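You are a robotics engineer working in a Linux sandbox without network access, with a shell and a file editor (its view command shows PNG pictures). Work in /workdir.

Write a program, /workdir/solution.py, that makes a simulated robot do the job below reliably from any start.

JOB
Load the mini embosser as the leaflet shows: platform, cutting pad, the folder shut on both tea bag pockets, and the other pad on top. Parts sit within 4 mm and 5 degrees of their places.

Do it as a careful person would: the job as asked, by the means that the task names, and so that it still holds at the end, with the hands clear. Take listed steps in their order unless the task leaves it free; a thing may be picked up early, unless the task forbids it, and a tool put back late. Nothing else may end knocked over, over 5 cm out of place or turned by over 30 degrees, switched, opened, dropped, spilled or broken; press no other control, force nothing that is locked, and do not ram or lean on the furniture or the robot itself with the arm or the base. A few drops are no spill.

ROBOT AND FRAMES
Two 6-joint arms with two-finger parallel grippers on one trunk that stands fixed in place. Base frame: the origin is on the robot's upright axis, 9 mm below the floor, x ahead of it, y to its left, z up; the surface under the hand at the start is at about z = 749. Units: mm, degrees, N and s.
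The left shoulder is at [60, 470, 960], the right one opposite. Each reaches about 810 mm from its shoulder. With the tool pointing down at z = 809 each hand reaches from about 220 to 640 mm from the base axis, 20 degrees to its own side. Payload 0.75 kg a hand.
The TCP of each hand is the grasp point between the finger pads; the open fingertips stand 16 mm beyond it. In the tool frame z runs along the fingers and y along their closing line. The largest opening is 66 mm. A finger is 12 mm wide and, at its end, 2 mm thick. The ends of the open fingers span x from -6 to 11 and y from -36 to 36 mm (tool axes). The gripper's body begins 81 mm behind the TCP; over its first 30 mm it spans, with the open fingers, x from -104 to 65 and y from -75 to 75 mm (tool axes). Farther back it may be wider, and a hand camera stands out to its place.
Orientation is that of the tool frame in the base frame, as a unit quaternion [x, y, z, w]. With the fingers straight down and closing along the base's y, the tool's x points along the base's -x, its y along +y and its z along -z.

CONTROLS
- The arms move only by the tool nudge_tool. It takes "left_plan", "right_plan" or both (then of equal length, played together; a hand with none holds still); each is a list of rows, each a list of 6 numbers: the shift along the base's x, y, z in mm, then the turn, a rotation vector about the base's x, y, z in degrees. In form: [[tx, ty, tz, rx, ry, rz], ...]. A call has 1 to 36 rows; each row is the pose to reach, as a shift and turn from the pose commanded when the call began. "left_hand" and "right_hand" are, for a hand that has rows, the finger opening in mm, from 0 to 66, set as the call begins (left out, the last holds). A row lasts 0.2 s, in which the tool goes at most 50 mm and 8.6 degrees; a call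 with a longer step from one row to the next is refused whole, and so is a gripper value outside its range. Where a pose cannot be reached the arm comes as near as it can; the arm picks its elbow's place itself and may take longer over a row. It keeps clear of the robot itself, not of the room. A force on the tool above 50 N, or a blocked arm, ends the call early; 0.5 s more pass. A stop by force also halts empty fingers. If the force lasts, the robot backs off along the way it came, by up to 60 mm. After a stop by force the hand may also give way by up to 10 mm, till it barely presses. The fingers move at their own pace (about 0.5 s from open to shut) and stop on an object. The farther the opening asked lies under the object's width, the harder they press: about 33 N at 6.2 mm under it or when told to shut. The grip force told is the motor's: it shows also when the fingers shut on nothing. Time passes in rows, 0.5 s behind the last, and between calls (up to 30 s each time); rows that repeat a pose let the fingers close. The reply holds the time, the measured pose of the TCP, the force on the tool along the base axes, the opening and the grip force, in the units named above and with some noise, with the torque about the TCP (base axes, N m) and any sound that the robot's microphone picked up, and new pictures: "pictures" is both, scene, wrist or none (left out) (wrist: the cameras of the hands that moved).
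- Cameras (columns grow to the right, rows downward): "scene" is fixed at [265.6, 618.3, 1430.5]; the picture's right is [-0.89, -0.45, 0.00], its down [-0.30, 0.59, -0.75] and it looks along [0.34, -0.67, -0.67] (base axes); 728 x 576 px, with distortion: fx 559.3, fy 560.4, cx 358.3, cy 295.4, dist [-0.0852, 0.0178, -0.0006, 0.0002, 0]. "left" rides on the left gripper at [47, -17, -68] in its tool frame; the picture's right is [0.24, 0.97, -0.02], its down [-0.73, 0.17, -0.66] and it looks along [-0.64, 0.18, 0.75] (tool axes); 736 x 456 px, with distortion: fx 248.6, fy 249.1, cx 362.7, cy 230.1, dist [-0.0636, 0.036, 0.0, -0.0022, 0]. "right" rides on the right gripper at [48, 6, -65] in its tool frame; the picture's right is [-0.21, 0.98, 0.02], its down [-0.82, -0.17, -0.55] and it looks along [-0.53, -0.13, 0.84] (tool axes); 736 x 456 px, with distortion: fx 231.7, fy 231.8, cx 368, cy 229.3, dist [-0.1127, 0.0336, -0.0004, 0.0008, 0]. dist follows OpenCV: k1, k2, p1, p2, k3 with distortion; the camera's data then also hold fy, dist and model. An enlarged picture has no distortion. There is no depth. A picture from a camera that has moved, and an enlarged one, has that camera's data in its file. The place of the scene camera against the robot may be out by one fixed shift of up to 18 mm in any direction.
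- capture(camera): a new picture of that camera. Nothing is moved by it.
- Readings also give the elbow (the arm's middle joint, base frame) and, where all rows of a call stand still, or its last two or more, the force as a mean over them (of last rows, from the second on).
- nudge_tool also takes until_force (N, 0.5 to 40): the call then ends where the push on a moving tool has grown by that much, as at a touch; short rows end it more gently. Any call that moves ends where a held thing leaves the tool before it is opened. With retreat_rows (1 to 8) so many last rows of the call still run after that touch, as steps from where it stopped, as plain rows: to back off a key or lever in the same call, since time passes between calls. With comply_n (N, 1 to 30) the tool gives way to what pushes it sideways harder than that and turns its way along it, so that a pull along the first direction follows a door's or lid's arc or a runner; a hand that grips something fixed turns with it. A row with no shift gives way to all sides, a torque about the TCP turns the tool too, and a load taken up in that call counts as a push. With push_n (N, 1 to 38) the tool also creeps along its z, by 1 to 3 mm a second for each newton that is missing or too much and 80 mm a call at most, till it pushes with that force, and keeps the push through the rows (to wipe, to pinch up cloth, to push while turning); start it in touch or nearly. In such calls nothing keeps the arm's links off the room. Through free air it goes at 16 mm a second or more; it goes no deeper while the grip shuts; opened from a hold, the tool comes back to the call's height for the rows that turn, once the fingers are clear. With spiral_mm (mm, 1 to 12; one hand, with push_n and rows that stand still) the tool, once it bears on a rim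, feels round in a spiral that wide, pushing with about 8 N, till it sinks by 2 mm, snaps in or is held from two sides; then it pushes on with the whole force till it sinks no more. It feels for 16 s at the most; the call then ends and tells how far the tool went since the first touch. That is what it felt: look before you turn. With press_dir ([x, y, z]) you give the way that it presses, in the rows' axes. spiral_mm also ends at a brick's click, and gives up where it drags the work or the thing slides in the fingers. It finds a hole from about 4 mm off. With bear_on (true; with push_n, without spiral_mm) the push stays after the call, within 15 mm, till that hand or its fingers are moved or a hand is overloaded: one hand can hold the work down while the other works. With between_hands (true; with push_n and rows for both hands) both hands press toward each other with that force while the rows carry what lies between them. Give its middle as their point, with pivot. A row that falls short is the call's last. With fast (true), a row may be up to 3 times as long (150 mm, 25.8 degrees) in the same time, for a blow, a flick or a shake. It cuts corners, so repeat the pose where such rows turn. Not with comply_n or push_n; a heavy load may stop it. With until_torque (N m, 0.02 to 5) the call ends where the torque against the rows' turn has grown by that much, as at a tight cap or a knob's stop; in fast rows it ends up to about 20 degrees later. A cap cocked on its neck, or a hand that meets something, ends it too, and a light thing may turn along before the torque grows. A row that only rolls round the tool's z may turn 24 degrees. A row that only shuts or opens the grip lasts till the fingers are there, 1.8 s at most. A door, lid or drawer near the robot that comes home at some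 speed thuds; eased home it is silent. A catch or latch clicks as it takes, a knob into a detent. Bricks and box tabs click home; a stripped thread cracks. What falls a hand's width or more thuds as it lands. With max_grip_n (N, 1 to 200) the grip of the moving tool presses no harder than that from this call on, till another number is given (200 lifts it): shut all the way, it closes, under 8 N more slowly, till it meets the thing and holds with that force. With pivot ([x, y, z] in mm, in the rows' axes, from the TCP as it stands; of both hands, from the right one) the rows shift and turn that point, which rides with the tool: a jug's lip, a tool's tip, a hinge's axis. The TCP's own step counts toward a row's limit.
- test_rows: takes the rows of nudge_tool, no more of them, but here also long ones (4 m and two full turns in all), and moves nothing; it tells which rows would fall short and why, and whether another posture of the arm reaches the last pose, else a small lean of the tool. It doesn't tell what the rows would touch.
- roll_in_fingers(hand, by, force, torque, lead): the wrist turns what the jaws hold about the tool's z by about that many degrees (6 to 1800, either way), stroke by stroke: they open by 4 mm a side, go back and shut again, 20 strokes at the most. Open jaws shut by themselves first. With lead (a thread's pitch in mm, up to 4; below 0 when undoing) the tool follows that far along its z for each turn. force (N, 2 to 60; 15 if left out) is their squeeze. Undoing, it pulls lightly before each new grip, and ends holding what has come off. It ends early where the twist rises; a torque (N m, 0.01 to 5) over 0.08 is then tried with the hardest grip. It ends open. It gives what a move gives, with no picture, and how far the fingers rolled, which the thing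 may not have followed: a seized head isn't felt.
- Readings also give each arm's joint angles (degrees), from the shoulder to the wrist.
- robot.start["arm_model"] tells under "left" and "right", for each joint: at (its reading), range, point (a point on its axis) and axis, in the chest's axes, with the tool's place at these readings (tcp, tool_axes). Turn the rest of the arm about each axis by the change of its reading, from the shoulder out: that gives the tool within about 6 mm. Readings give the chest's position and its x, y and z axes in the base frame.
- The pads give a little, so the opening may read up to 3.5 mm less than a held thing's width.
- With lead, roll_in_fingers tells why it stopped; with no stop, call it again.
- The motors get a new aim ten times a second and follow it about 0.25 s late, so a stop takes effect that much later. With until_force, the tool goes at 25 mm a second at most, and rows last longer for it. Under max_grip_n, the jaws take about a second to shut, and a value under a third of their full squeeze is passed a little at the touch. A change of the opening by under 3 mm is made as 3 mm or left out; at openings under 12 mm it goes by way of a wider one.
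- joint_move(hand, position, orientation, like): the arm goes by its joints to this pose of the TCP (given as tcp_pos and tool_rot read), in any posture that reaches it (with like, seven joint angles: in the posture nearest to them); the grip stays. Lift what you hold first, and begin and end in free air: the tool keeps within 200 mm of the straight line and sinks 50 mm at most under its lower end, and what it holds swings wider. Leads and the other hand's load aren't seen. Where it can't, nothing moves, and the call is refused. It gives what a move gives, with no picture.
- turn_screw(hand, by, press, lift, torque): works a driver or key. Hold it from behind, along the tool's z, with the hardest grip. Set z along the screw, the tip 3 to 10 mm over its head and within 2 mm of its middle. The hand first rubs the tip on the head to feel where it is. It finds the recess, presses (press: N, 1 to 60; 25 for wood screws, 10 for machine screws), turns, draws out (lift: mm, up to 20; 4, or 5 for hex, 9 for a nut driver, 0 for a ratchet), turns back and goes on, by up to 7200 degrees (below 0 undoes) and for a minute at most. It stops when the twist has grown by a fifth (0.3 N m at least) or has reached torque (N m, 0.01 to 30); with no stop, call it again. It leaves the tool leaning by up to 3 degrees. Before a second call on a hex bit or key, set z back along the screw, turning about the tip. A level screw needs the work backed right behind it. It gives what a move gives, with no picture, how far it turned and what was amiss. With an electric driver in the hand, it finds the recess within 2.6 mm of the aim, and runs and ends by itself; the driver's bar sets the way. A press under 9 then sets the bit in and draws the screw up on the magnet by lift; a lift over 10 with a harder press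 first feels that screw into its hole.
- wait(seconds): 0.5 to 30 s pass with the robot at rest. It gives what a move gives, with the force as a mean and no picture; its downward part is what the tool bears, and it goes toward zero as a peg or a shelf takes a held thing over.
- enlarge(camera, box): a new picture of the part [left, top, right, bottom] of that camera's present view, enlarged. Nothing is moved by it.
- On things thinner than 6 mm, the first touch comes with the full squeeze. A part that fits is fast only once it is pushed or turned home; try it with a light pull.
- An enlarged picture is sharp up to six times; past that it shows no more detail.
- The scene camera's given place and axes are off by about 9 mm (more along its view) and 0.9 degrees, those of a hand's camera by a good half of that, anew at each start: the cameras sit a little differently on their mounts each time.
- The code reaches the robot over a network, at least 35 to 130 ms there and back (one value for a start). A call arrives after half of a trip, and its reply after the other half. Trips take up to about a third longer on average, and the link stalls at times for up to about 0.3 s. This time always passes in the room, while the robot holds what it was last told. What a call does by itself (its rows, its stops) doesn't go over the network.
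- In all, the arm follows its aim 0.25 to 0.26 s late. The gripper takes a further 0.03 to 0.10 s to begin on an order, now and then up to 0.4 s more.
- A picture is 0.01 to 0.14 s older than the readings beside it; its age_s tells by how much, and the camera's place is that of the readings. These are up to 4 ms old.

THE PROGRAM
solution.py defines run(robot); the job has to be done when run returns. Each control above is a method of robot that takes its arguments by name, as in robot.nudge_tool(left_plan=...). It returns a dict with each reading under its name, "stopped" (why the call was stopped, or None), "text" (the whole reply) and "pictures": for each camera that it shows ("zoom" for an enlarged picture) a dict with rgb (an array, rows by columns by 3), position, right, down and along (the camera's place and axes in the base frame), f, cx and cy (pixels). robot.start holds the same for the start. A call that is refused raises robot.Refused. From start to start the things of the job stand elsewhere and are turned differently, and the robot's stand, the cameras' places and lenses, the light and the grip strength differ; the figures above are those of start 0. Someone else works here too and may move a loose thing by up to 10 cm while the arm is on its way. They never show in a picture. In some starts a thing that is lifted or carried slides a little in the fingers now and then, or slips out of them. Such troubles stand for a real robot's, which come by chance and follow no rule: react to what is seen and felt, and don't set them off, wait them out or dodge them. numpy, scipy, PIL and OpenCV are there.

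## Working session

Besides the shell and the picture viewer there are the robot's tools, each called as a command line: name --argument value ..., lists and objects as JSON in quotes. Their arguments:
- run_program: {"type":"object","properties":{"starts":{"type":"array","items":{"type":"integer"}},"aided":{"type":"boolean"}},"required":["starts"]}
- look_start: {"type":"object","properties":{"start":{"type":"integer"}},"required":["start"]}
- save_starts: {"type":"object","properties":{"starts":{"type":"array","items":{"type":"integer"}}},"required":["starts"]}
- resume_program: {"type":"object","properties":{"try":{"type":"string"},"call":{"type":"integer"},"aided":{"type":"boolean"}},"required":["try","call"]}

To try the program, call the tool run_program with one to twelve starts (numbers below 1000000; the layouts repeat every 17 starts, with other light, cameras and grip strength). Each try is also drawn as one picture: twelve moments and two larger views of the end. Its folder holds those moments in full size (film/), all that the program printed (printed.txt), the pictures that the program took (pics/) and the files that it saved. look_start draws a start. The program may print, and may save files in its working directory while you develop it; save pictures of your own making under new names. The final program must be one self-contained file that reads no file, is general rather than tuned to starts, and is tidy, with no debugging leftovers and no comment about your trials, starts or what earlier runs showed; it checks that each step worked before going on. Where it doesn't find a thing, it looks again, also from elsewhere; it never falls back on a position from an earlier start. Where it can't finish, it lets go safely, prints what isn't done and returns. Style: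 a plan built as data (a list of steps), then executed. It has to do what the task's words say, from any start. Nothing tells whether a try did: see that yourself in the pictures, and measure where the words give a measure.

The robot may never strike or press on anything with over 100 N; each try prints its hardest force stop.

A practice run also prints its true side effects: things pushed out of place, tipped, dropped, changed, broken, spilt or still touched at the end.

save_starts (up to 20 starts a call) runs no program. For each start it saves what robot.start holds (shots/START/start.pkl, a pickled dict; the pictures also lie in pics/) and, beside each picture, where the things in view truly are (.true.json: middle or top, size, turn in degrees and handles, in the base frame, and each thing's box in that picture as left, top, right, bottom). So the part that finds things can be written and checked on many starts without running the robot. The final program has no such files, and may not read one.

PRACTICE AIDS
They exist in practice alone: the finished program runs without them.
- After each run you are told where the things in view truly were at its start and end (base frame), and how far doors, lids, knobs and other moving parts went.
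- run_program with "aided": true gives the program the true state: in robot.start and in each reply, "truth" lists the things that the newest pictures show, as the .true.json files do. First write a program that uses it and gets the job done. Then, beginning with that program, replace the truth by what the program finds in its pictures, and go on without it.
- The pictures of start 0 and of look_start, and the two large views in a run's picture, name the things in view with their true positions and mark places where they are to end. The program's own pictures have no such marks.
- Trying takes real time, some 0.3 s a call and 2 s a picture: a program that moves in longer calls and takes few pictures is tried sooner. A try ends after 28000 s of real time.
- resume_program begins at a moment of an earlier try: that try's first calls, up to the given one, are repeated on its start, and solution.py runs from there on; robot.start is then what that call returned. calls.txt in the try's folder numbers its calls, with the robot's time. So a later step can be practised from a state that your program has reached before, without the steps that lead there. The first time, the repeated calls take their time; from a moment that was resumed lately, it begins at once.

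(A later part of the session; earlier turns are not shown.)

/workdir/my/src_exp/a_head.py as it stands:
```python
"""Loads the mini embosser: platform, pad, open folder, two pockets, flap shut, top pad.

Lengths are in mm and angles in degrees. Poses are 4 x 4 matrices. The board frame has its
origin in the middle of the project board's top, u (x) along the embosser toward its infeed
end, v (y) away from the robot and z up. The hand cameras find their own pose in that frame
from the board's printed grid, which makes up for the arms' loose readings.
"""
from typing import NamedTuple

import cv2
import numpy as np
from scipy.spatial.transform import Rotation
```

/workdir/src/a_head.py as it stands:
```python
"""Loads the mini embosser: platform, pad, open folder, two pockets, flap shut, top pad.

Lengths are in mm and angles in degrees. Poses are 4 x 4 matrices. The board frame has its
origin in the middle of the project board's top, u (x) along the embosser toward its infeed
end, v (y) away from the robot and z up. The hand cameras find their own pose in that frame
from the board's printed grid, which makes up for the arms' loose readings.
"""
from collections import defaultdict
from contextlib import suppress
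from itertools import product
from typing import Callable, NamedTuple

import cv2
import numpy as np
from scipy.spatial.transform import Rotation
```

```bash
cd /workdir && ls && wc -l src/*.py && cat build.sh && cat x.py && cat devrun.py devlog.py
```

```text
__pycache__
base0.py
brief.sh
build.sh
dev.py
devlog.py
devrun.py
ed.py
exp1.py
exp10.py
exp11.py
exp12.py
exp13.py
exp2.py
exp3.py
exp4.py
exp5.py
exp6.py
exp7.py
exp8.py
exp9.py
expcommon.py
fork.py
lg.sh
mont.py
my
pics
runs
sh2.py
shots
show.py
solution.py
src
start0
t.py
t1.py
t2.py
t_folder.py
t_route.py
t_search.py
tr.py
x.py
   29 src/a2_const.py
   16 src/a_head.py
  100 src/b_geom.py
   74 src/c_view.py
   67 src/d2_edges.py
  196 src/d_grid.py
   54 src/e_kin.py
  106 src/f_calib.py
  242 src/g_arm.py
  213 src/h_parts.py
  146 src/i_bench.py
  185 src/j_carry.py
  147 src/k_folder.py
   72 src/l_plan.py
 1647 total
#!/bin/bash
# usage: build.sh [extra files] ; concatenates src + extras into solution.py
cd /workdir; cat src/a_head.py $(LC_ALL=C ls src/*.py | grep -v a_head) "$@" > solution.py; python3 -m py_compile solution.py
RESUME='/workdir/runs/037_start5/step5'
def resumed(robot):
    bench = load_bench(robot, RESUME); P=bench.laid[POCKET]
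    for rep,(du,dv,dy) in enumerate(((0,0,0),(3,-3,5),(0,0,0))):
      for i in (0,1):
        step=PLAN[3+i]._replace(place=PLAN[3+i].place@flat(du*(2*i-1),dv,0,dy)); lying=P.pop(0)
        slide(bench, step, lying)
        v=bench.look_at(bench.right,(15,75,50.));P.append(see_part(bench,step,v,v));say('aim',fs(step.place),true_now('embossing folder'))
    bench.stack_view=v
    for step in PLAN[5:]: carry_out(bench, step)

# ---- development: log the steps against the truth (never part of the final program)
import builtins
def print(*a, **k):
    if 'file' in k: return builtins.print(*a, **k)
    say('PRINT', *a)
DEV['T'] = {}
def true_now(name, near=None):
    st = DEV['start'].get('truth')
    if not st: return ''
    b = [t for t in st if 'board' in t['name']][0]; B = inv(flat(*b['centre'], b['yaw']))
    for c, n, r in DEV['replies'][::-1]:
        ts = [t for t in r.get('truth') or [] if name in t['name']]
        if ts:
            t = ts[0] if near is None else min(ts, key=lambda t: norm(carry(B, t['centre']) - near[:3, 3]))
            return f"TRUE{carry(B, t['centre']).round()} {wrap(t['yaw'] - b['yaw']) if 'yaw' in t else ''} t{t.get('tilt', '')} {t.get('now', '')}"
def tname(kind): return {'folder': 'embossing folder'}.get(kind.name, kind.name)
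def fs(f): return None if f is None else f"{f[:3, 3].round(1)} {yaw_of(f):.1f} t{tilt_of(f):.0f}"
def wrapf(name, after):
    f = globals()[name]
    def g(*a, **k):
        r = f(*a, **k); after(r, *a); return r
    globals()[name] = g
wrapf('take', lambda r, bench, kind, lying, *a: say('took', kind.name, fs(lying), true_now(tname(kind), lying), 'open', bench.right.opening, bench.right.squeeze, 'held', r[0][:3, 3], 'end', fs(r[1])))
wrapf('in_hand', lambda r, arm, view, kind, held: say(' hand', (r[0][:3, 3] - held[:3, 3]).round(1), 'droop %.1f' % r[1], fs(view.tip @ inv(r[0])), true_now(tname(kind), view.tip)))
wrapf('scoop', lambda r, bench, folder, *a: say('scooped', fs(folder), '->', fs(bench.left.tip @ inv(r)), true_now('embossing folder')))
wrapf('check_pinch', lambda r, arm: say(' pinch', arm.side, arm.opening, fs(arm.tip @ inv(pose(HINGE) @ FLAP_PINCH) @ pose((0, 56.3, -1))) if arm.side == 'right' else '', true_now('flap')))
wrapf('measure_pinch', lambda r, bench: say('measured', between(FLAP_PINCH, r).round(1), fs(bench.right.tip @ inv(r) @ pose((0, 28.5, -1))), true_now('flap')))
for _n in ('see_part', 'see_layer'):
    wrapf(_n, lambda r, bench, step, b, a: say('CHECK', step.kind.name, (b.call, a.call), fs(r), true_now(tname(step.kind), step.place), true_now('flap') if bench.flap_up else '', true_now('embossing folder') if step.kind is FLAP else ''))
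PLAN = [s._replace(act=globals()[s.act.__name__], check=globals()['see_part' if s.kind in (PLATFORM, POCKET) else 'see_layer']) for s in PLAN]
def save_bench(name, bench):
    checkpoint(name, bench.left, bench.right)
    pickle.dump({k: v for k, v in dict(loose={a.name: b for a, b in bench.loose.items()}, laid={a.name: b for a, b in bench.laid.items()}, stands=[(a.name, b) for a, b in bench.stands], flap_up=bench.flap_up).items()}, open(name + '.bench', 'wb'))
wrapf('carry_out', lambda r, bench, step: save_bench(f'step{sum(map(len, bench.laid.values()))}', bench))
def load_bench(robot, name):
    bench = Bench.__new__(Bench); K = {k.name: k for k in (PLATFORM, PAD, FOLDER, FLAP, POCKET)}
    bench.left, bench.right = restore(robot, name + '.ckpt'); d = pickle.load(open(name + '.bench', 'rb'))
    bench.loose, bench.laid = (defaultdict(list, {K[a]: b for a, b in d[w].items()}) for w in ('loose', 'laid'))
    bench.stands = [(K[a], b) for a, b in d['stands']]; bench.flap_up = d['flap_up']; bench.holder = bench.stack_view = None
    return bench
RESUME = None
def resumed(robot):
    bench = load_bench(robot, RESUME)
    for step in PLAN[int(RESUME[-1]):STOP]: carry_out(bench, step)
STOP = 7
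_run = run
def run(robot):
    DEV['start'] = robot.start
    del PLAN[STOP:]
    dev_run(resumed if RESUME else _run, robot)


# ---- development logging (never part of the final program)
import pickle, traceback, time
np.set_printoptions(precision=2, suppress=True, linewidth=200)
DEV = {"views": [], "calls": 0, "log": open("dev.txt", "w"), "replies": []}
def say(*a):
    print(f"[{DEV['calls']}]", *a, file=DEV["log"], flush=True)
class Logged:
    def __init__(self, robot):
        self._r = robot; self.start = robot.start; self.Refused = robot.Refused
    def __getattr__(self, name):
        f = getattr(self._r, name)
        def call(**k):
            DEV["calls"] += 1
            r = f(**k)
            DEV["last"] = r
            DEV["replies"].append((DEV["calls"], name, {a: b for a, b in r.items() if a not in ("pictures",)}))
            t = r.get("text", "")
            if r.get("stopped") or "sound" in t or "hear" in t: say("!!", r.get("stopped"), [l for l in t.splitlines() if "sound" in l or "hear" in l])
            return r
        return call
_picture = Arm.picture
def _logged_picture(self, reply):
    v = _picture(self, reply)
    p = reply["pictures"][self.side]
    v.call = DEV["calls"]
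    DEV["views"].append(dict(call=DEV["calls"], side=self.side, pic={a: b for a, b in p.items() if a != "rgb"}, frame=v.frame, tip=v.tip,
        joints=v.joints, opening=v.opening, located=v.located, clear=np.packbits(v.clear), truth=reply.get("truth"),
        jpg=cv2.imencode(".png", np.asarray(p["rgb"])[..., :3])[1]))
    return v
Arm.picture = _logged_picture
def dev_run(body, robot):
    t = time.process_time()
    try: body(Logged(robot))
    except Exception:
        say(traceback.format_exc()); print(traceback.format_exc()[-400:])
    finally:
        say("cpu", time.process_time() - t)
        pickle.dump(dict(views=DEV["views"], replies=DEV["replies"], start={a: b for a, b in robot.start.items() if a != "pictures"}), open("views.pkl", "wb"))

def checkpoint(name, *arms):
    out = []
    for a in arms:
        d = {k: v for k, v in vars(a).items() if k not in ("robot", "chain", "model")}
        out.append((d, vars(a.chain), {k: v for k, v in vars(a.model).items() if k != "chain"}))
    pickle.dump(out, open(name + ".ckpt", "wb")); say("checkpoint", name)
def restore(robot, path):
    arms = []
    for d, c, m in pickle.load(open(path, "rb")):
        a = Arm.__new__(Arm); vars(a).update(d); a.robot = robot
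        a.chain = Chain.__new__(Chain); vars(a.chain).update(c)
        a.model = Calibration.__new__(Calibration); vars(a.model).update(m); a.model.chain = a.chain
        arms.append(a)
    return arms
```

```bash
cd /workdir && cat src/a_head.py src/a2_const.py src/b_geom.py src/c_view.py src/d2_edges.py
```

```text
"""Loads the mini embosser: platform, pad, open folder, two pockets, flap shut, top pad.

Lengths are in mm and angles in degrees. Poses are 4 x 4 matrices. The board frame has its
origin in the middle of the project board's top, u (x) along the embosser toward its infeed
end, v (y) away from the robot and z up. The hand cameras find their own pose in that frame
from the board's printed grid, which makes up for the arms' loose readings.
"""
from collections import defaultdict
from contextlib import suppress
from itertools import product
from typing import Callable, NamedTuple

import cv2
import numpy as np
from scipy.spatial.transform import Rotation

# The board and the embosser that is fixed on it, in the board frame.
BOARD_HALF = (330.0, 160.0)
GRID_HALF = (320.0, 150.0)
GRID_CELL = 10.0
BED_ENDS = (-200.0, 75.0)
BED_V = 75.0
STACK_U = 15.0
RAIL_INNER, RAIL_OUTER, RAIL_TOP = 30.4, 38.0, 33.5
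# The embosser's bed, housing and crank as boxes, each by its lowest and its highest corner.
EMBOSSER = (((-200, 37, 0), (75, 113, 33.5)), ((-115, 25, 0), (-55, 125, 98)), ((-130, -25, 50), (-72, 25, 80)))
LEAFLET = ((-330, 215, 0), (290, 400, 260))
STAND = ((-300, -600, 0), (175, 600, 833))      # the robot's own, in the base frame

# The hands: the middle of the fingertips' ends in the tool frame, and the joints' dead bands.
TIP = (2.5, 0.0, 16.0)
HEEL = (-5.6, 0.0, .15)     # in the tip frame: the fingers' lowest corner while the hand leans
WIDE_OPEN = 66.0
DEAD_BAND = (.16, 1.05, .36, .15, .16, .05)
JOINT_JITTER = (.1, .1, .16, .18, .15, .18)
# What stands out farthest from the hand, in the tip frame: a bracket, the camera, the jaws' rail.
HAND = [(x, side * y, z) for x, y, z in ((-104, 25, -116), (-60, 25, -97), (65, 35, -70), (0, 75, -97)) for side in (-1, 1)]
# A finger's outline as its camera sees it, in the tip frame with y counted from the jaw's face:
# start, end and the way out, for its end, its inner edge and two stretches of its outer edge.
FINGER_OUTLINE = (((4.2, 1.2, 2.7), (-3.9, -.3, -2.2), (0, -1, 1)),
                  ((-3.4, -.2, .3), (-17.6, 4.0, -36.7), (0, -1, 0)),
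                  ((4.1, 3.8, .3), (7.3, 16.0, -21.3), (1, 0, 0)),
                  ((8.1, 19.1, -26.7), (20.0, 30.0, -46.0), (1, 0, 0)))
# The middle of the space that the hands work in, in the base frame; the search for the board starts there.
WORKSPACE = (440.0, -60.0, 755.0)

# ---------------------------------------------------------------- geometry

def rot(vector):
    """Rotation matrix of a rotation vector in degrees."""
    return cv2.Rodrigues(np.radians(np.asarray(vector, float)))[0]


def rotvec(matrix):
    return np.degrees(Rotation.from_matrix(matrix[:3, :3]).as_rotvec())


def pose(place=(0, 0, 0), axes=None):
    out = np.eye(4)
    out[:3, 3] = place
    if axes is not None:
        out[:3, :3] = axes
    return out


def flat(u, v, z, yaw=0.0):
    return pose((u, v, z), rot((0, 0, yaw)))


def turned(*vectors):
    """A pose that is turned by one rotation vector after the other, each in the axes left by the last."""
    axes = np.eye(3)
    for vector in vectors:
        axes = axes @ rot(vector)
    return pose(axes=axes)


def inv(frame):
    return pose(-frame[:3, :3].T @ frame[:3, 3], frame[:3, :3].T)


def carry(frame, points):
    return np.asarray(points, float) @ frame[:3, :3].T + frame[:3, 3]


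def moved(frame, step):
    """The frame shifted by step[:3] and turned about its own origin by step[3:]."""
    return pose(frame[:3, 3] + step[:3], rot(step[3:]) @ frame[:3, :3])


def between(start, end):
    """The step that takes one frame to another."""
    return np.r_[end[:3, 3] - start[:3, 3], rotvec(end[:3, :3] @ start[:3, :3].T)]


def shifted(frame, u=0.0, v=0.0, z=0.0):
    return pose((u, v, z)) @ frame


def yaw_of(frame):
    return float(np.degrees(np.arctan2(frame[1, 0], frame[0, 0])))


def tilt_of(frame):
    return float(np.degrees(np.arccos(np.clip(frame[2, 2], -1, 1))))


def levelled(frame, z=None):
    return flat(*frame[:2, 3], frame[2, 3] if z is None else z, yaw_of(frame))


def lattice(half_x, half_y, cell):
    """Points round the origin of a plane, in rows along y."""
    x, y = np.meshgrid(np.arange(-half_x, half_x + .01, cell), np.arange(-half_y, half_y + .01, cell))
    return np.dstack([x, y, np.zeros_like(x)])


def inside(points, box, margin=0.0):
    return ((points > np.array(box[0]) - margin) & (points < np.array(box[1]) + margin)).all(-1)


def hidden(eye, points, boxes):
    """Which points lie behind one of the boxes, seen from the eye."""
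    way = points - eye
    way = np.where(np.abs(way) < 1e-6, 1e-6, way)
    out = np.zeros(points.shape[:-1], bool)
    for low, high in boxes:
        first, second = (low - eye) / way, (high - eye) / way
        enters, leaves = np.minimum(first, second).max(-1), np.maximum(first, second).min(-1)
        out |= (enters < np.minimum(leaves, 1)) & (leaves > 0)
    return out


def wrap(value, period=360.0):
    return (value + period / 2) % period - period / 2


def norm(vector):
    return np.linalg.norm(vector, axis=-1)


def unit(vector):
    vector = np.asarray(vector, float)
    return vector / np.maximum(norm(vector), 1e-9)[..., None]


# ---------------------------------------------------------------- pictures

class View:
    """One picture with its lens; `frame` is the camera's pose in the frame of the work."""

    def __init__(self, picture):
        self.rgb = np.asarray(picture["rgb"])[..., :3].astype(np.float32)
        self.rows, self.cols = self.rgb.shape[:2]
        self.focal = np.array([picture["f"], picture.get("fy") or picture["f"]], float)
        self.centre = np.array([picture["cx"], picture["cy"]], float)
        dist = picture.get("dist")
        self.dist = np.zeros(5) if dist is None else np.array(dist, float)
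        axes = np.array([picture["right"], picture["down"], picture["along"]], float).T
        self.told = pose(picture["position"], Rotation.from_matrix(axes).as_matrix())
        self.frame = self.told
        self.clear = np.ones((self.rows, self.cols), bool)
        self.log = np.log(self.rgb + 12)
        self.plain = cv2.morphologyEx(self.log, cv2.MORPH_OPEN, np.ones((5, 5), np.uint8))     # without the grid
        corners = np.array([[0, 0], [self.cols, 0], [0, self.rows], [self.cols, self.rows]])
        self.widest = (self.rays(corners)[:, :2] ** 2).sum(1).max() * 1.2

    def distort(self, x, y):
        k1, k2, p1, p2, k3 = self.dist
        r2 = x * x + y * y
        gain = 1 + r2 * (k1 + r2 * (k2 + r2 * k3))
        return (x * gain + 2 * p1 * x * y + p2 * (r2 + 2 * x * x),
                y * gain + p1 * (r2 + 2 * y * y) + 2 * p2 * x * y)

    def rays(self, pixels):
        """Directions of pixels in the camera's frame, with z = 1."""
        k1, k2, _, _, k3 = self.dist
        goal = (np.asarray(pixels, float) - self.centre) / self.focal
        radii = np.linspace(0, 3, 600)
        seen = np.maximum.accumulate(radii * (1 + k1 * radii ** 2 + k2 * radii ** 4 + k3 * radii ** 6))
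        aim = goal
        for _ in range(3):
            plain = unit(aim) * np.interp(norm(aim), seen, radii)[:, None]
            aim = aim + goal - np.stack(self.distort(*plain.T), 1)
        return np.c_[plain, np.ones(len(plain))]

    def pixels(self, points, frame=None):
        """Where points of the work's frame show; far outside the picture if they do not."""
        local = carry(inv(self.frame if frame is None else frame), points)
        depth = np.maximum(local[..., 2], 1e-3)
        x, y = local[..., 0] / depth, local[..., 1] / depth
        out = np.stack(self.distort(x, y), -1) * self.focal + self.centre
        out[x * x + y * y > self.widest] = -1e4
        return out

    def shows(self, pixels, margin=2):
        col, row = pixels[..., 0], pixels[..., 1]
        inside = (col > margin) & (col < self.cols - 1 - margin) & (row > margin) & (row < self.rows - 1 - margin)
        return inside & self.clear[np.where(inside, row + .5, 0).astype(int), np.where(inside, col + .5, 0).astype(int)]

    def sample(self, image, pixels):
        return cv2.remap(image, pixels.astype(np.float32), None, cv2.INTER_LINEAR, borderMode=cv2.BORDER_REPLICATE)

    def on_plane(self, pixels, z=0.0):
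        rays = self.rays(pixels) @ self.frame[:3, :3].T
        return self.frame[:3, 3] + rays * ((z - self.frame[2, 3]) / np.minimum(rays[:, 2], -1e-3))[:, None]

    def from_above(self, plane, half_u, half_v, cell):
        """The picture laid out on a plane round its origin (rows along y), and where it is valid."""
        points = carry(plane, lattice(half_u, half_v, cell))
        pixels = self.pixels(points)
        return self.sample(self.rgb, pixels), self.shows(pixels) & ~hidden(self.frame[:3, 3], points, EMBOSSER)

    def ground(self):
        """The log colour of the bare board."""
        colours, valid = self.from_above(np.eye(4), *GRID_HALF, 3.7)
        colours = np.log(colours[valid] + 12) if valid.any() else self.log[self.clear]
        order = np.argsort(colours.mean(1))
        return np.median(colours[order[len(order) // 4:len(order) // 2 + 1]], 0)

# ---------------------------------------------------------------- edges of known shapes

def stroke(start, end, outward, spacing=4.0, trim=2.0):
    """Probes along a straight edge: each is a point, a point 1 mm on, and a point 1 mm outside."""
    start, end = np.asarray(start, float), np.asarray(end, float)
    length, way = norm(end - start), unit(end - start)
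    points = start + np.linspace(trim, length - trim, max(2, int(length / spacing)))[:, None] * way
    return np.stack([points, points + way, points + np.asarray(outward, float)], 1)


def edge_profiles(view, probes, reach):
    """Colour slopes across the probes, outward; also their pixels, normals and which are in sight."""
    at, on, out = np.moveaxis(view.pixels(probes), 1, 0)
    way = unit(on - at)
    normal = way[:, ::-1] * (-1, 1)
    normal *= np.where(((out - at) * normal).sum(1) < 0, -1, 1)[:, None]
    line = at[:, None] + np.arange(-reach - 1, reach + 1.01, .5)[:, None] * normal[:, None]
    seen = view.shows(line).all(1)
    colour = np.mean([view.sample(view.plain, line + slide * way[:, None]) for slide in (-3, -1.5, 0, 1.5, 3)], 0)
    return colour[:, 4:] - colour[:, :-4], at, normal, seen


def find_edges(view, probes, reach, sense=0, floor=.03):
    """The edge within `reach` pixels of each probe: its pixel, its normal, whether found, whether in sight.

    A sense of 1 asks for a brighter inside, -1 for a darker one, 0 for any change of colour.
    """
    slopes, at, normal, seen = edge_profiles(view, probes, reach)
    power = -sense * slopes.mean(2) if sense else norm(slopes) / np.sqrt(3)
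    steps = np.linspace(-reach, reach, power.shape[1])
    crest = np.zeros_like(power, bool)
    crest[:, 1:-1] = (power[:, 1:-1] >= power[:, 2:]) & (power[:, 1:-1] > power[:, :-2]) & (power[:, 1:-1] > floor)
    best = (crest * np.sqrt(np.abs(power)) * np.exp(-(steps / reach) ** 2)).argmax(1).clip(1, len(steps) - 2)
    before, peak, after = (power[np.arange(len(best)), best + i] for i in (-1, 0, 1))
    offset = steps[best] + .25 * np.clip((after - before) / np.maximum(2 * peak - before - after, 1e-6), -1, 1)
    return at + offset[:, None] * normal, normal, seen & crest.any(1), seen


def fit_edges(views, shape, start, doubt, reaches=(6, 4, 3), sense=0, floor=.03):
    """Fits the numbers of shape(numbers, view) -> probes to the edges in the views.

    Gives the numbers, their standard errors and, for each probe, how often it was met and was in sight.
    """
    start, doubt = np.asarray(start, float), np.asarray(doubt, float)
    numbers, nudges = start.copy(), np.eye(len(start)) * .01
    for reach in reaches:
        slopes, misses, found, seen = [], [], [], []
        for view in views:
            probes = shape(numbers, view)
            pixels, normal, hit, visible = find_edges(view, probes, reach, sense, floor)
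            here = view.pixels(probes[:, 0])
            slopes.append(np.array([((view.pixels(shape(numbers + nudge, view)[:, 0]) - here) * normal).sum(1) / .01
                                    for nudge in nudges]).T * hit[:, None])
            misses.append(((pixels - here) * normal).sum(1))
            found.append(hit)
            seen.append(visible)
        slope, miss, hit = np.vstack(slopes), np.concatenate(misses), np.concatenate(found)
        step = np.zeros(len(start))
        for width in np.geomspace(reach, .8, 8):
            weight = hit / (1 + ((miss - slope @ step) / width) ** 2) ** 2
            information = slope.T @ (slope * weight[:, None]) + np.diag(doubt ** -2.0)
            step = np.linalg.solve(information, slope.T @ (weight * miss) - (numbers - start) / doubt ** 2)
        numbers = numbers + step
    met = (hit & (np.abs(miss - slope @ step) < 1.3)).reshape(len(views), -1)
    return numbers, np.sqrt(np.diag(np.linalg.inv(information))), met.sum(0), np.sum(seen, 0)
```

```bash
cd /workdir && cat src/d_grid.py src/e_kin.py src/f_calib.py
```

```text
# ---------------------------------------------------------------- the board's grid

def thin_lines(view):
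    """Points on thin bright lines over a dull ground: rays, normals of their planes of sight, strength."""
    smooth = cv2.GaussianBlur(np.log(view.rgb.mean(2) + 12), (0, 0), 1.1)
    gy, gx = np.gradient(smooth)
    xx = cv2.Sobel(smooth, cv2.CV_32F, 2, 0, ksize=3, scale=.25)
    yy = cv2.Sobel(smooth, cv2.CV_32F, 0, 2, ksize=3, scale=.25)
    xy = np.gradient(gx, axis=0)
    spread = np.hypot((xx - yy) / 2, xy)
    bend = spread - (xx + yy) / 2
    weight = np.clip(bend, 0, .05)
    a, b, total = (cv2.GaussianBlur(part * weight, (0, 0), 1.8) for part in ((yy - xx) / 2, -xy, spread))
    angle = np.arctan2(b, a) / 2
    nx, ny = np.cos(angle), np.sin(angle)
    offset = (gx * nx + gy * ny) / np.maximum(bend, 1e-6)
    colour = cv2.blur(view.log, (7, 7))
    box = np.ones((7, 7), np.uint8)
    ground = cv2.morphologyEx(smooth, cv2.MORPH_OPEN, np.ones((9, 9), np.uint8))
    even = cv2.morphologyEx(ground, cv2.MORPH_GRADIENT, box) < .25
    keep = ((np.abs(offset) < .55) & (bend > .004) & (np.hypot(a, b) > .7 * total) & even & view.clear
            & (colour.max(2) - colour.min(2) < .5))
    keep[:3] = keep[-3:] = keep[:, :3] = keep[:, -3:] = False
    _, labels, stats, _ = cv2.connectedComponentsWithStats(keep.astype(np.uint8))
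    keep &= stats[labels, cv2.CC_STAT_AREA] >= 4
    row, col = np.nonzero(keep)
    stride = len(row) // 9000 + 1
    row, col = row[::stride], col[::stride]
    across = np.c_[nx[row, col], ny[row, col]]
    pixels = np.c_[col, row] + across * offset[row, col, None]
    rays = unit(view.rays(pixels))
    along = unit(unit(view.rays(pixels + across[:, ::-1] * (-1, 1))) - rays)
    return rays, unit(np.cross(rays, along)), (smooth - ground)[row, col]


def line_skew(rays, normals):
    """For lines given in board axes: which coordinate each keeps, and its angle to that family."""
    skew = normals[:, :2] / np.sqrt(np.maximum(1 - rays[:, :2] ** 2, 1e-3))
    runs = np.abs(skew).argmin(1)
    return 1 - runs, skew[np.arange(len(runs)), runs]


def grid_rotation(rays, normals, axes, doubt):
    """Turns the camera till the lines run along the board's axes."""
    first = axes
    for width in np.radians(np.geomspace(max(2 * doubt, 4), 3, 12)):
        seen, planes = rays @ axes.T, normals @ axes.T
        keeps, skew = line_skew(seen, planes)
        runs = np.eye(3)[1 - keeps]
        slope = np.cross(planes, runs) / np.sqrt(np.maximum(1 - (seen * runs).sum(1) ** 2, 1e-3))[:, None]
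        weight = np.exp(-.5 * (skew / width) ** 2) * (seen[:, 2] < -.2)
        hold = 100 / doubt ** 2
        step = np.linalg.solve(slope.T @ (slope * weight[:, None]) + hold * np.eye(3),
                               -slope.T @ (weight * np.degrees(skew)) - hold * rotvec(axes @ first.T))
        axes = rot(step) @ axes
    return axes


def grid_hits(lines, frame, focal, slack):
    """The line points that may be the grid's: places, the coordinate each keeps, mm a pixel, strength."""
    rays, normals, strength = lines
    seen = rays @ frame[:3, :3].T
    keeps, skew = line_skew(seen, normals @ frame[:3, :3].T)
    reach = -frame[2, 3] / np.minimum(seen[:, 2], -1e-3)
    places = frame[:3, 3] + seen * reach[:, None]
    sideways = seen[np.arange(len(keeps)), keeps]
    blur = reach / focal * np.hypot(sideways, seen[:, 2]) / np.maximum(-seen[:, 2], 1e-3) * rays[:, 2]
    use = ((seen[:, 2] < -.2) & (np.abs(skew) < .17) & (blur < 2.2)
           & (np.abs(places[:, :2]) < np.array(GRID_HALF) + slack).all(1))
    return places[use], keeps[use], blur[use], strength[use]


def grid_polish(lines, frame, focal, slack, doubt, seed=None):
    """Pulls the camera onto the nearest grid lines, working outward from a seed if there is one.

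    Gives its pose, the information matrix, and how many points of each family bear it out.
    """
    first, hold = frame, np.diag(1 / np.repeat(doubt, 3) ** 2)
    information, support = np.zeros((6, 6)), np.zeros(2)
    rounds = [] if seed is None else [(radius, 1.3) for radius in (35, 45, 55, 70, 85, 105, 130, 170, 220)]
    for radius, width in rounds + [(None, width) for width in (1.5, 1.0, .7, .4, .2, .2)]:
        places, keeps, blur, _ = grid_hits(lines, frame, focal, slack)
        if len(places) < 20:
            break
        index = np.arange(len(keeps))
        miss = wrap(places[index, keeps], GRID_CELL)
        arm = places - frame[:3, 3]
        pull = np.eye(3)[keeps]
        pull[:, 2] = -arm[index, keeps] / arm[:, 2]
        slope = np.c_[pull, np.radians(np.cross(arm, pull))]
        weight = np.exp(-.5 * miss ** 2 / (width ** 2 + (.5 * blur) ** 2)) / (.1 + blur) ** 2 / 8
        if radius:
            weight *= norm(places - seed) < radius
        information = slope.T @ (slope * weight[:, None])
        frame = moved(frame, np.linalg.solve(information + hold,
                                             -slope.T @ (weight * miss) - hold @ between(first, frame)))
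        band = .25 + .5 * blur
        support = np.bincount(keeps, (np.abs(miss) < band) - 2 * band / GRID_CELL, 2)
    return frame, information, support


def lock_on_grid(lines, prior, focal, doubt):
    """The camera's pose over the grid, right but for a whole number of cells."""
    slack = 2 * doubt[0] + 6 * doubt[1]
    rays = lines[0] @ prior[:3, :3].T
    places = prior[:2, 3] - rays[:, :2] * prior[2, 3] / np.minimum(rays[:, 2:], -1e-3)
    near = (np.abs(places) < np.array(GRID_HALF) + slack).all(1)
    lines = [part[near] for part in lines]
    guesses = [prior[:3, :3]] if doubt[1] < 2 else []
    for yaw in (0, -20, 20) if doubt[1] > 5 else (0,):
        axes = grid_rotation(lines[0], lines[1], rot((0, 0, yaw)) @ prior[:3, :3], doubt[1])
        if all(norm(rotvec(axes @ other.T)) > .5 for other in guesses):
            guesses.append(axes)
    best = (None, None, np.zeros(2))
    for axes in guesses:
        places, keeps, _, _ = grid_hits(lines, pose(prior[:3, 3], axes), focal, slack)
        if len(places) < 60:
            continue
        spots = places[::len(places) // 60]
        around = np.exp(-.5 * (norm(spots[:, None] - places) / 35) ** 2)
        density = np.minimum(around @ keeps, around @ (1 - keeps))
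        scales = 1 + np.linspace(-1, 1, 41) * min(3 * min(doubt[0], 14) / prior[2, 3], .25)
        for _ in range(2):
            spot = density.argmax()
            density = density * (1 - around[spot, ::len(places) // 60] ** .3)
            waves = np.array([np.exp(2j * np.pi / GRID_CELL * np.outer(scales, places[keeps == axis, axis] - prior[axis, 3]))
                              @ around[spot, keeps == axis] for axis in range(2)])
            peak = np.abs(waves).sum(0).argmax()
            foot = prior[:2, 3] + wrap(-np.angle(waves[:, peak]) / (2 * np.pi) * GRID_CELL - prior[:2, 3], GRID_CELL)
            eye = np.r_[foot, prior[2, 3] * scales[peak]]
            found = grid_polish(lines, pose(eye, axes), focal, slack, (15, 1.5),
                                eye + (spots[spot] - prior[:3, 3]) * scales[peak])
            if found[2].sum() > best[2].sum():
                best = found
    return best[0] if best[2].min() > 60 else None


def bold_votes(lines, frame, focal):
    """For each axis, how bold the lines of each of the five phases are."""
    places, keeps, blur, strength = grid_hits(lines, frame, focal, np.inf)
    votes = np.zeros((2, 5))
    for axis in range(2):
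        count = places[:, axis] / GRID_CELL
        use = (keeps == axis) & (np.abs(wrap(count, 1)) < .07)
        if use.sum() > 10:
            phase = np.round(count[use]).astype(int) % 5
            bold = strength[use] * np.maximum(blur[use], .3)
            votes[axis] = np.bincount(phase, np.sign(bold - np.median(bold)), 5) / (np.bincount(phase, minlength=5) + 30)
    return votes


def landmark_votes(view, frame, shifts):
    """For each shift of the board, how well its outline and the embosser's rails match the picture."""
    (u, v), (first, last) = BOARD_HALF, BED_ENDS
    rim = np.vstack([stroke((-u, side * v, 0), (u, side * v, 0), (0, side, 0), 25) for side in (-1, 1)]
                    + [stroke((side * u, -v, 0), (side * u, v, 0), (side, 0, 0), 15) for side in (-1, 1)])
    rails = np.vstack([stroke((first, BED_V + side * RAIL_INNER, RAIL_TOP), (last, BED_V + side * RAIL_INNER, RAIL_TOP),
                              (0, -side, 0), 12, 4) for side in (-1, 1)]
                      + [stroke((end, BED_V + side * RAIL_INNER, RAIL_TOP), (end, BED_V + side * RAIL_OUTER, RAIL_TOP),
                                (way, 0, 0), 1.2, 3) for side in (-1, 1) for end, way in ((first, -1), (last, 1))])
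    votes = 0
    for probes, bright in ((rim, False), (rails, True)):
        inner, outer = (view.pixels(probes[:, 0] + side * (probes[:, 2] - probes[:, 0]) + shifts[:, None], frame)
                        for side in (-3.5, 3.5))
        change = view.sample(view.log, inner) - view.sample(view.log, outer)
        met = change.mean(2) > .5 if bright else norm(change) > .6
        votes = votes + ((2 * met - 1) * (view.shows(inner) & view.shows(outer))).sum(1)
    return votes


def find_camera(view, prior, doubt):
    """The camera's pose over the board, from a prior that is off by about doubt = (mm, degrees).

    Gives the pose and its information matrix, or None where the picture leaves it open.
    """
    lines, focal, frame = thin_lines(view), view.focal[0], prior
    if len(lines[0]) < 60:
        return None
    if doubt[0] + 3 * doubt[1] > 2.5:
        frame = lock_on_grid(lines, prior, focal, doubt)
        if frame is None:
            return None
        span = int(min(3 * doubt[0] / GRID_CELL + 2, 22))
        steps = np.mgrid[-span:span + 1, -span:span + 1, 0:1].reshape(3, -1).T
        bold = bold_votes(lines, frame, focal)
        off = norm(frame[:2, 3] - steps[:, :2] * GRID_CELL - prior[:2, 3]) / (doubt[0] + 1)
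        score = (landmark_votes(view, frame, steps * GRID_CELL) - off ** 2
                 + 12 * (bold[0, steps[:, 0] % 5] + bold[1, steps[:, 1] % 5]))
        second, best = np.argsort(score)[-2:]
        if score[best] < max(score[second] + 6, 10):
            return None
        frame = shifted(frame, *(-steps[best] * GRID_CELL))
    frame, information, support = grid_polish(lines, frame, focal, 1, (3, 1))
    return (frame, information) if support.min() > 40 else None


# ---------------------------------------------------------------- the arms' geometry

class Chain:
    """Kinematics of one arm's six real joints, in the base frame."""

    def __init__(self, start, side):
        model = start["arm_model"][side]
        self.real = [i for i, (low, high) in enumerate(model["range"]) if high > low]
        chest = np.array(start["chest position"], float)
        self.at = np.array(model["at"], float)[self.real]
        self.limits = np.array(model["range"], float)[self.real]
        self.points = np.array(model["point"], float)[self.real] + chest
        self.axes = unit(np.array(model["axis"], float)[self.real])
        self.tool = pose(model["tcp"] + chest, Rotation.from_matrix(np.array(model["tool_axes"]).T).as_matrix())

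    def links(self, joints):
        """The tool's pose, with a point on each joint's axis and the axes."""
        frame, points, axes = np.eye(4), [], []
        for point, axis, angle in zip(self.points, self.axes, joints - self.at):
            points.append(carry(frame, point))
            axes.append(frame[:3, :3] @ axis)
            turn = rot(axis * angle)
            frame = frame @ pose(point - turn @ point, turn)
        return frame @ self.tool, np.array(points), np.array(axes)

    def forward(self, joints):
        return self.links(joints)[0]

    def jacobian(self, joints):
        """The tool's pose, and its step for one degree of each joint."""
        tool, points, axes = self.links(joints)
        return tool, np.c_[np.radians(np.cross(axes, tool[:3, 3] - points)), axes].T

    def sag(self, joints):
        """By how much the joints' commands have to lead to bear the arm's weight."""
        tool, points, axes = self.links(joints)
        weights = np.array([points[1] + points[2], points[2] + points[4], points[4] + tool[:3, 3]]) / 2
        moment = [np.cross(weights[first:] - points[joint], (0, 0, -1)).sum(0) @ axes[joint]
                  for joint, first in ((1, 0), (2, 1))]
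        return np.array([0, -.0011 * moment[0] - .55, -.0021 * moment[1] + .4, 0, .5, 0])

    def solve(self, goal, joints):
        """Joint angles for a pose, starting from the given ones, and by how much they miss it."""
        scale = np.array([1, 1, 1, 3, 3, 3.0])
        for _ in range(40):
            tool, slope = self.jacobian(joints)
            miss, slope = between(tool, goal) * scale, slope * scale[:, None]
            if norm(miss) < .01:
                break
            step = np.linalg.solve(slope.T @ slope + .002 * np.eye(6), slope.T @ miss)
            joints = joints + step * min(1, 15 / np.abs(step).max())
        return joints, float(norm(miss))


class Calibration:
    """Learns where the fingertips truly are over the board for given joint readings.

    Its numbers: a correction of the board's pose (6), the joints' zero errors (6), a correction
    of the camera's mount (6).
    """

    SPREAD = np.array([100, 100, 15, .4, .4, 10] + [2, .5, .5, 4.5, 2, 2.5] + [5, 4, 6, .4, .4, .4], float)

    def __init__(self, chain, board, mount):
        self.chain, self.board, self.told_mount = chain, board, mount
        self.numbers = np.zeros(18)
        self.covariance = np.diag(self.SPREAD ** 2)
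        self.sightings = []
        self.finger_sightings = []

    @property
    def mount(self):
        """The camera in the tip frame."""
        return moved(self.told_mount, self.numbers[12:])

    @property
    def base(self):
        """The robot's base in the board frame."""
        return inv(moved(self.board, self.numbers[:6]))

    def tip(self, joints):
        return self.base @ self.chain.forward(joints + self.numbers[6:12]) @ pose(TIP)

    def joints_for(self, tip, near):
        zero = self.numbers[6:12]
        joints, miss = self.chain.solve(inv(self.base) @ tip @ inv(pose(TIP)), near + zero)
        return joints - zero, miss

    def joints_to(self, place, near):
        """The joints that bring the tips to a place with the least change; the hand may turn a little."""
        joints, scale = near, np.array([1, 1, 1, .5, .5, .5])
        goal = inv(self.base) @ pose(place, self.tip(near)[:3, :3]) @ inv(pose(TIP))
        for _ in range(4):
            tool, slope = self.chain.jacobian(joints + self.numbers[6:12])
            miss, slope = between(tool, goal) * scale, slope * scale[:, None]
            joints = joints + np.linalg.solve(slope.T @ slope + .02 * np.eye(6), slope.T @ miss - .02 * (joints - near))
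        return joints

    def camera(self, joints):
        """The camera's pose in the board frame, and its step for each of the numbers."""
        tool, points, axes = self.chain.links(joints + self.numbers[6:12])
        camera = tool @ pose(TIP) @ self.mount
        eye, turn = camera[:3, 3], self.base[:3, :3]
        slope = np.zeros((6, 18))
        slope[:3, :3] = slope[3:, 3:6] = -np.eye(3)
        slope[:3, 3:6] = -np.radians(np.cross(np.eye(3), eye - self.board[:3, 3] - self.numbers[:3])).T
        slope[:, 6:12] = np.c_[np.radians(np.cross(axes, eye - points)), axes].T
        slope[:3, 12:15] = slope[3:, 15:] = tool[:3, :3]
        return self.base @ camera, np.vstack([turn @ slope[:3], turn @ slope[3:]])

    def doubt(self, joints):
        """How far the camera's predicted pose may be off, as (mm, degrees)."""
        slope = self.camera(joints)[1]
        spread = np.sqrt(np.diag(slope @ self.covariance @ slope.T))
        return spread[:3].max() + .3, spread[3:].max() + .1

    def add(self, joints, camera, information):
        floor = np.diag(np.repeat([.2, .07], 3) ** 2)
        weight = np.linalg.inv(np.linalg.inv(information + 1e-4 * np.eye(6)) + floor)
        self.sightings.append((joints, camera, weight))
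        self.refit()

    def refit(self):
        for limit in (1e4, 300, 30, 12) if len(self.sightings) < 12 else (30, 12):
            information = np.diag(self.SPREAD ** -2)
            pull = -self.numbers / self.SPREAD ** 2
            terms = [(np.eye(18)[12:], between(self.mount, mount), weight) for mount, weight in self.finger_sightings]
            for joints, camera, weight in self.sightings:
                predicted, slope = self.camera(joints)
                terms.append((slope, between(predicted, camera), weight))
            for slope, miss, weight in terms:
                weight = weight / (1 + miss @ weight @ miss / limit)
                information += slope.T @ weight @ slope
                pull += slope.T @ weight @ miss
            self.covariance = np.linalg.inv(information)
            self.numbers = self.numbers + self.covariance @ pull

    def add_fingers(self, views):
        """Pins the camera's mount down by the fingers' outlines in these views."""
        mount = self.mount

        def outline(step, view):
            probes = np.vstack([stroke(*edge, spacing=2.5, trim=1.5) for edge in FINGER_OUTLINE[:3]])
            probes = np.vstack([(probes + (0, view.opening / 2, 0)) * (1, side, 1) for side in (-1, 1)])
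            return carry(view.frame @ inv(moved(mount, step)), probes)

        masks = [view.clear for view in views]
        for view in views:
            view.clear = np.ones_like(view.clear)
        step, _, met, seen = fit_edges(views, outline, np.zeros(6), (1.5, 1.5, 1.5, .1, .1, .3), (10, 6, 3), -1, .08)
        for view, mask in zip(views, masks):
            view.clear = mask
        if met.sum() > .35 * seen.sum():
            to_tip = np.eye(6)
            to_tip[:3, 3:] = np.radians(np.cross(np.eye(3), -mount[:3, 3])).T
            weight = to_tip.T @ np.diag(np.array([.4, .2, .5, 3, 3, .4]) ** -2.0) @ to_tip
            self.finger_sightings = [(moved(mount, step), weight)]
            self.refit()
```

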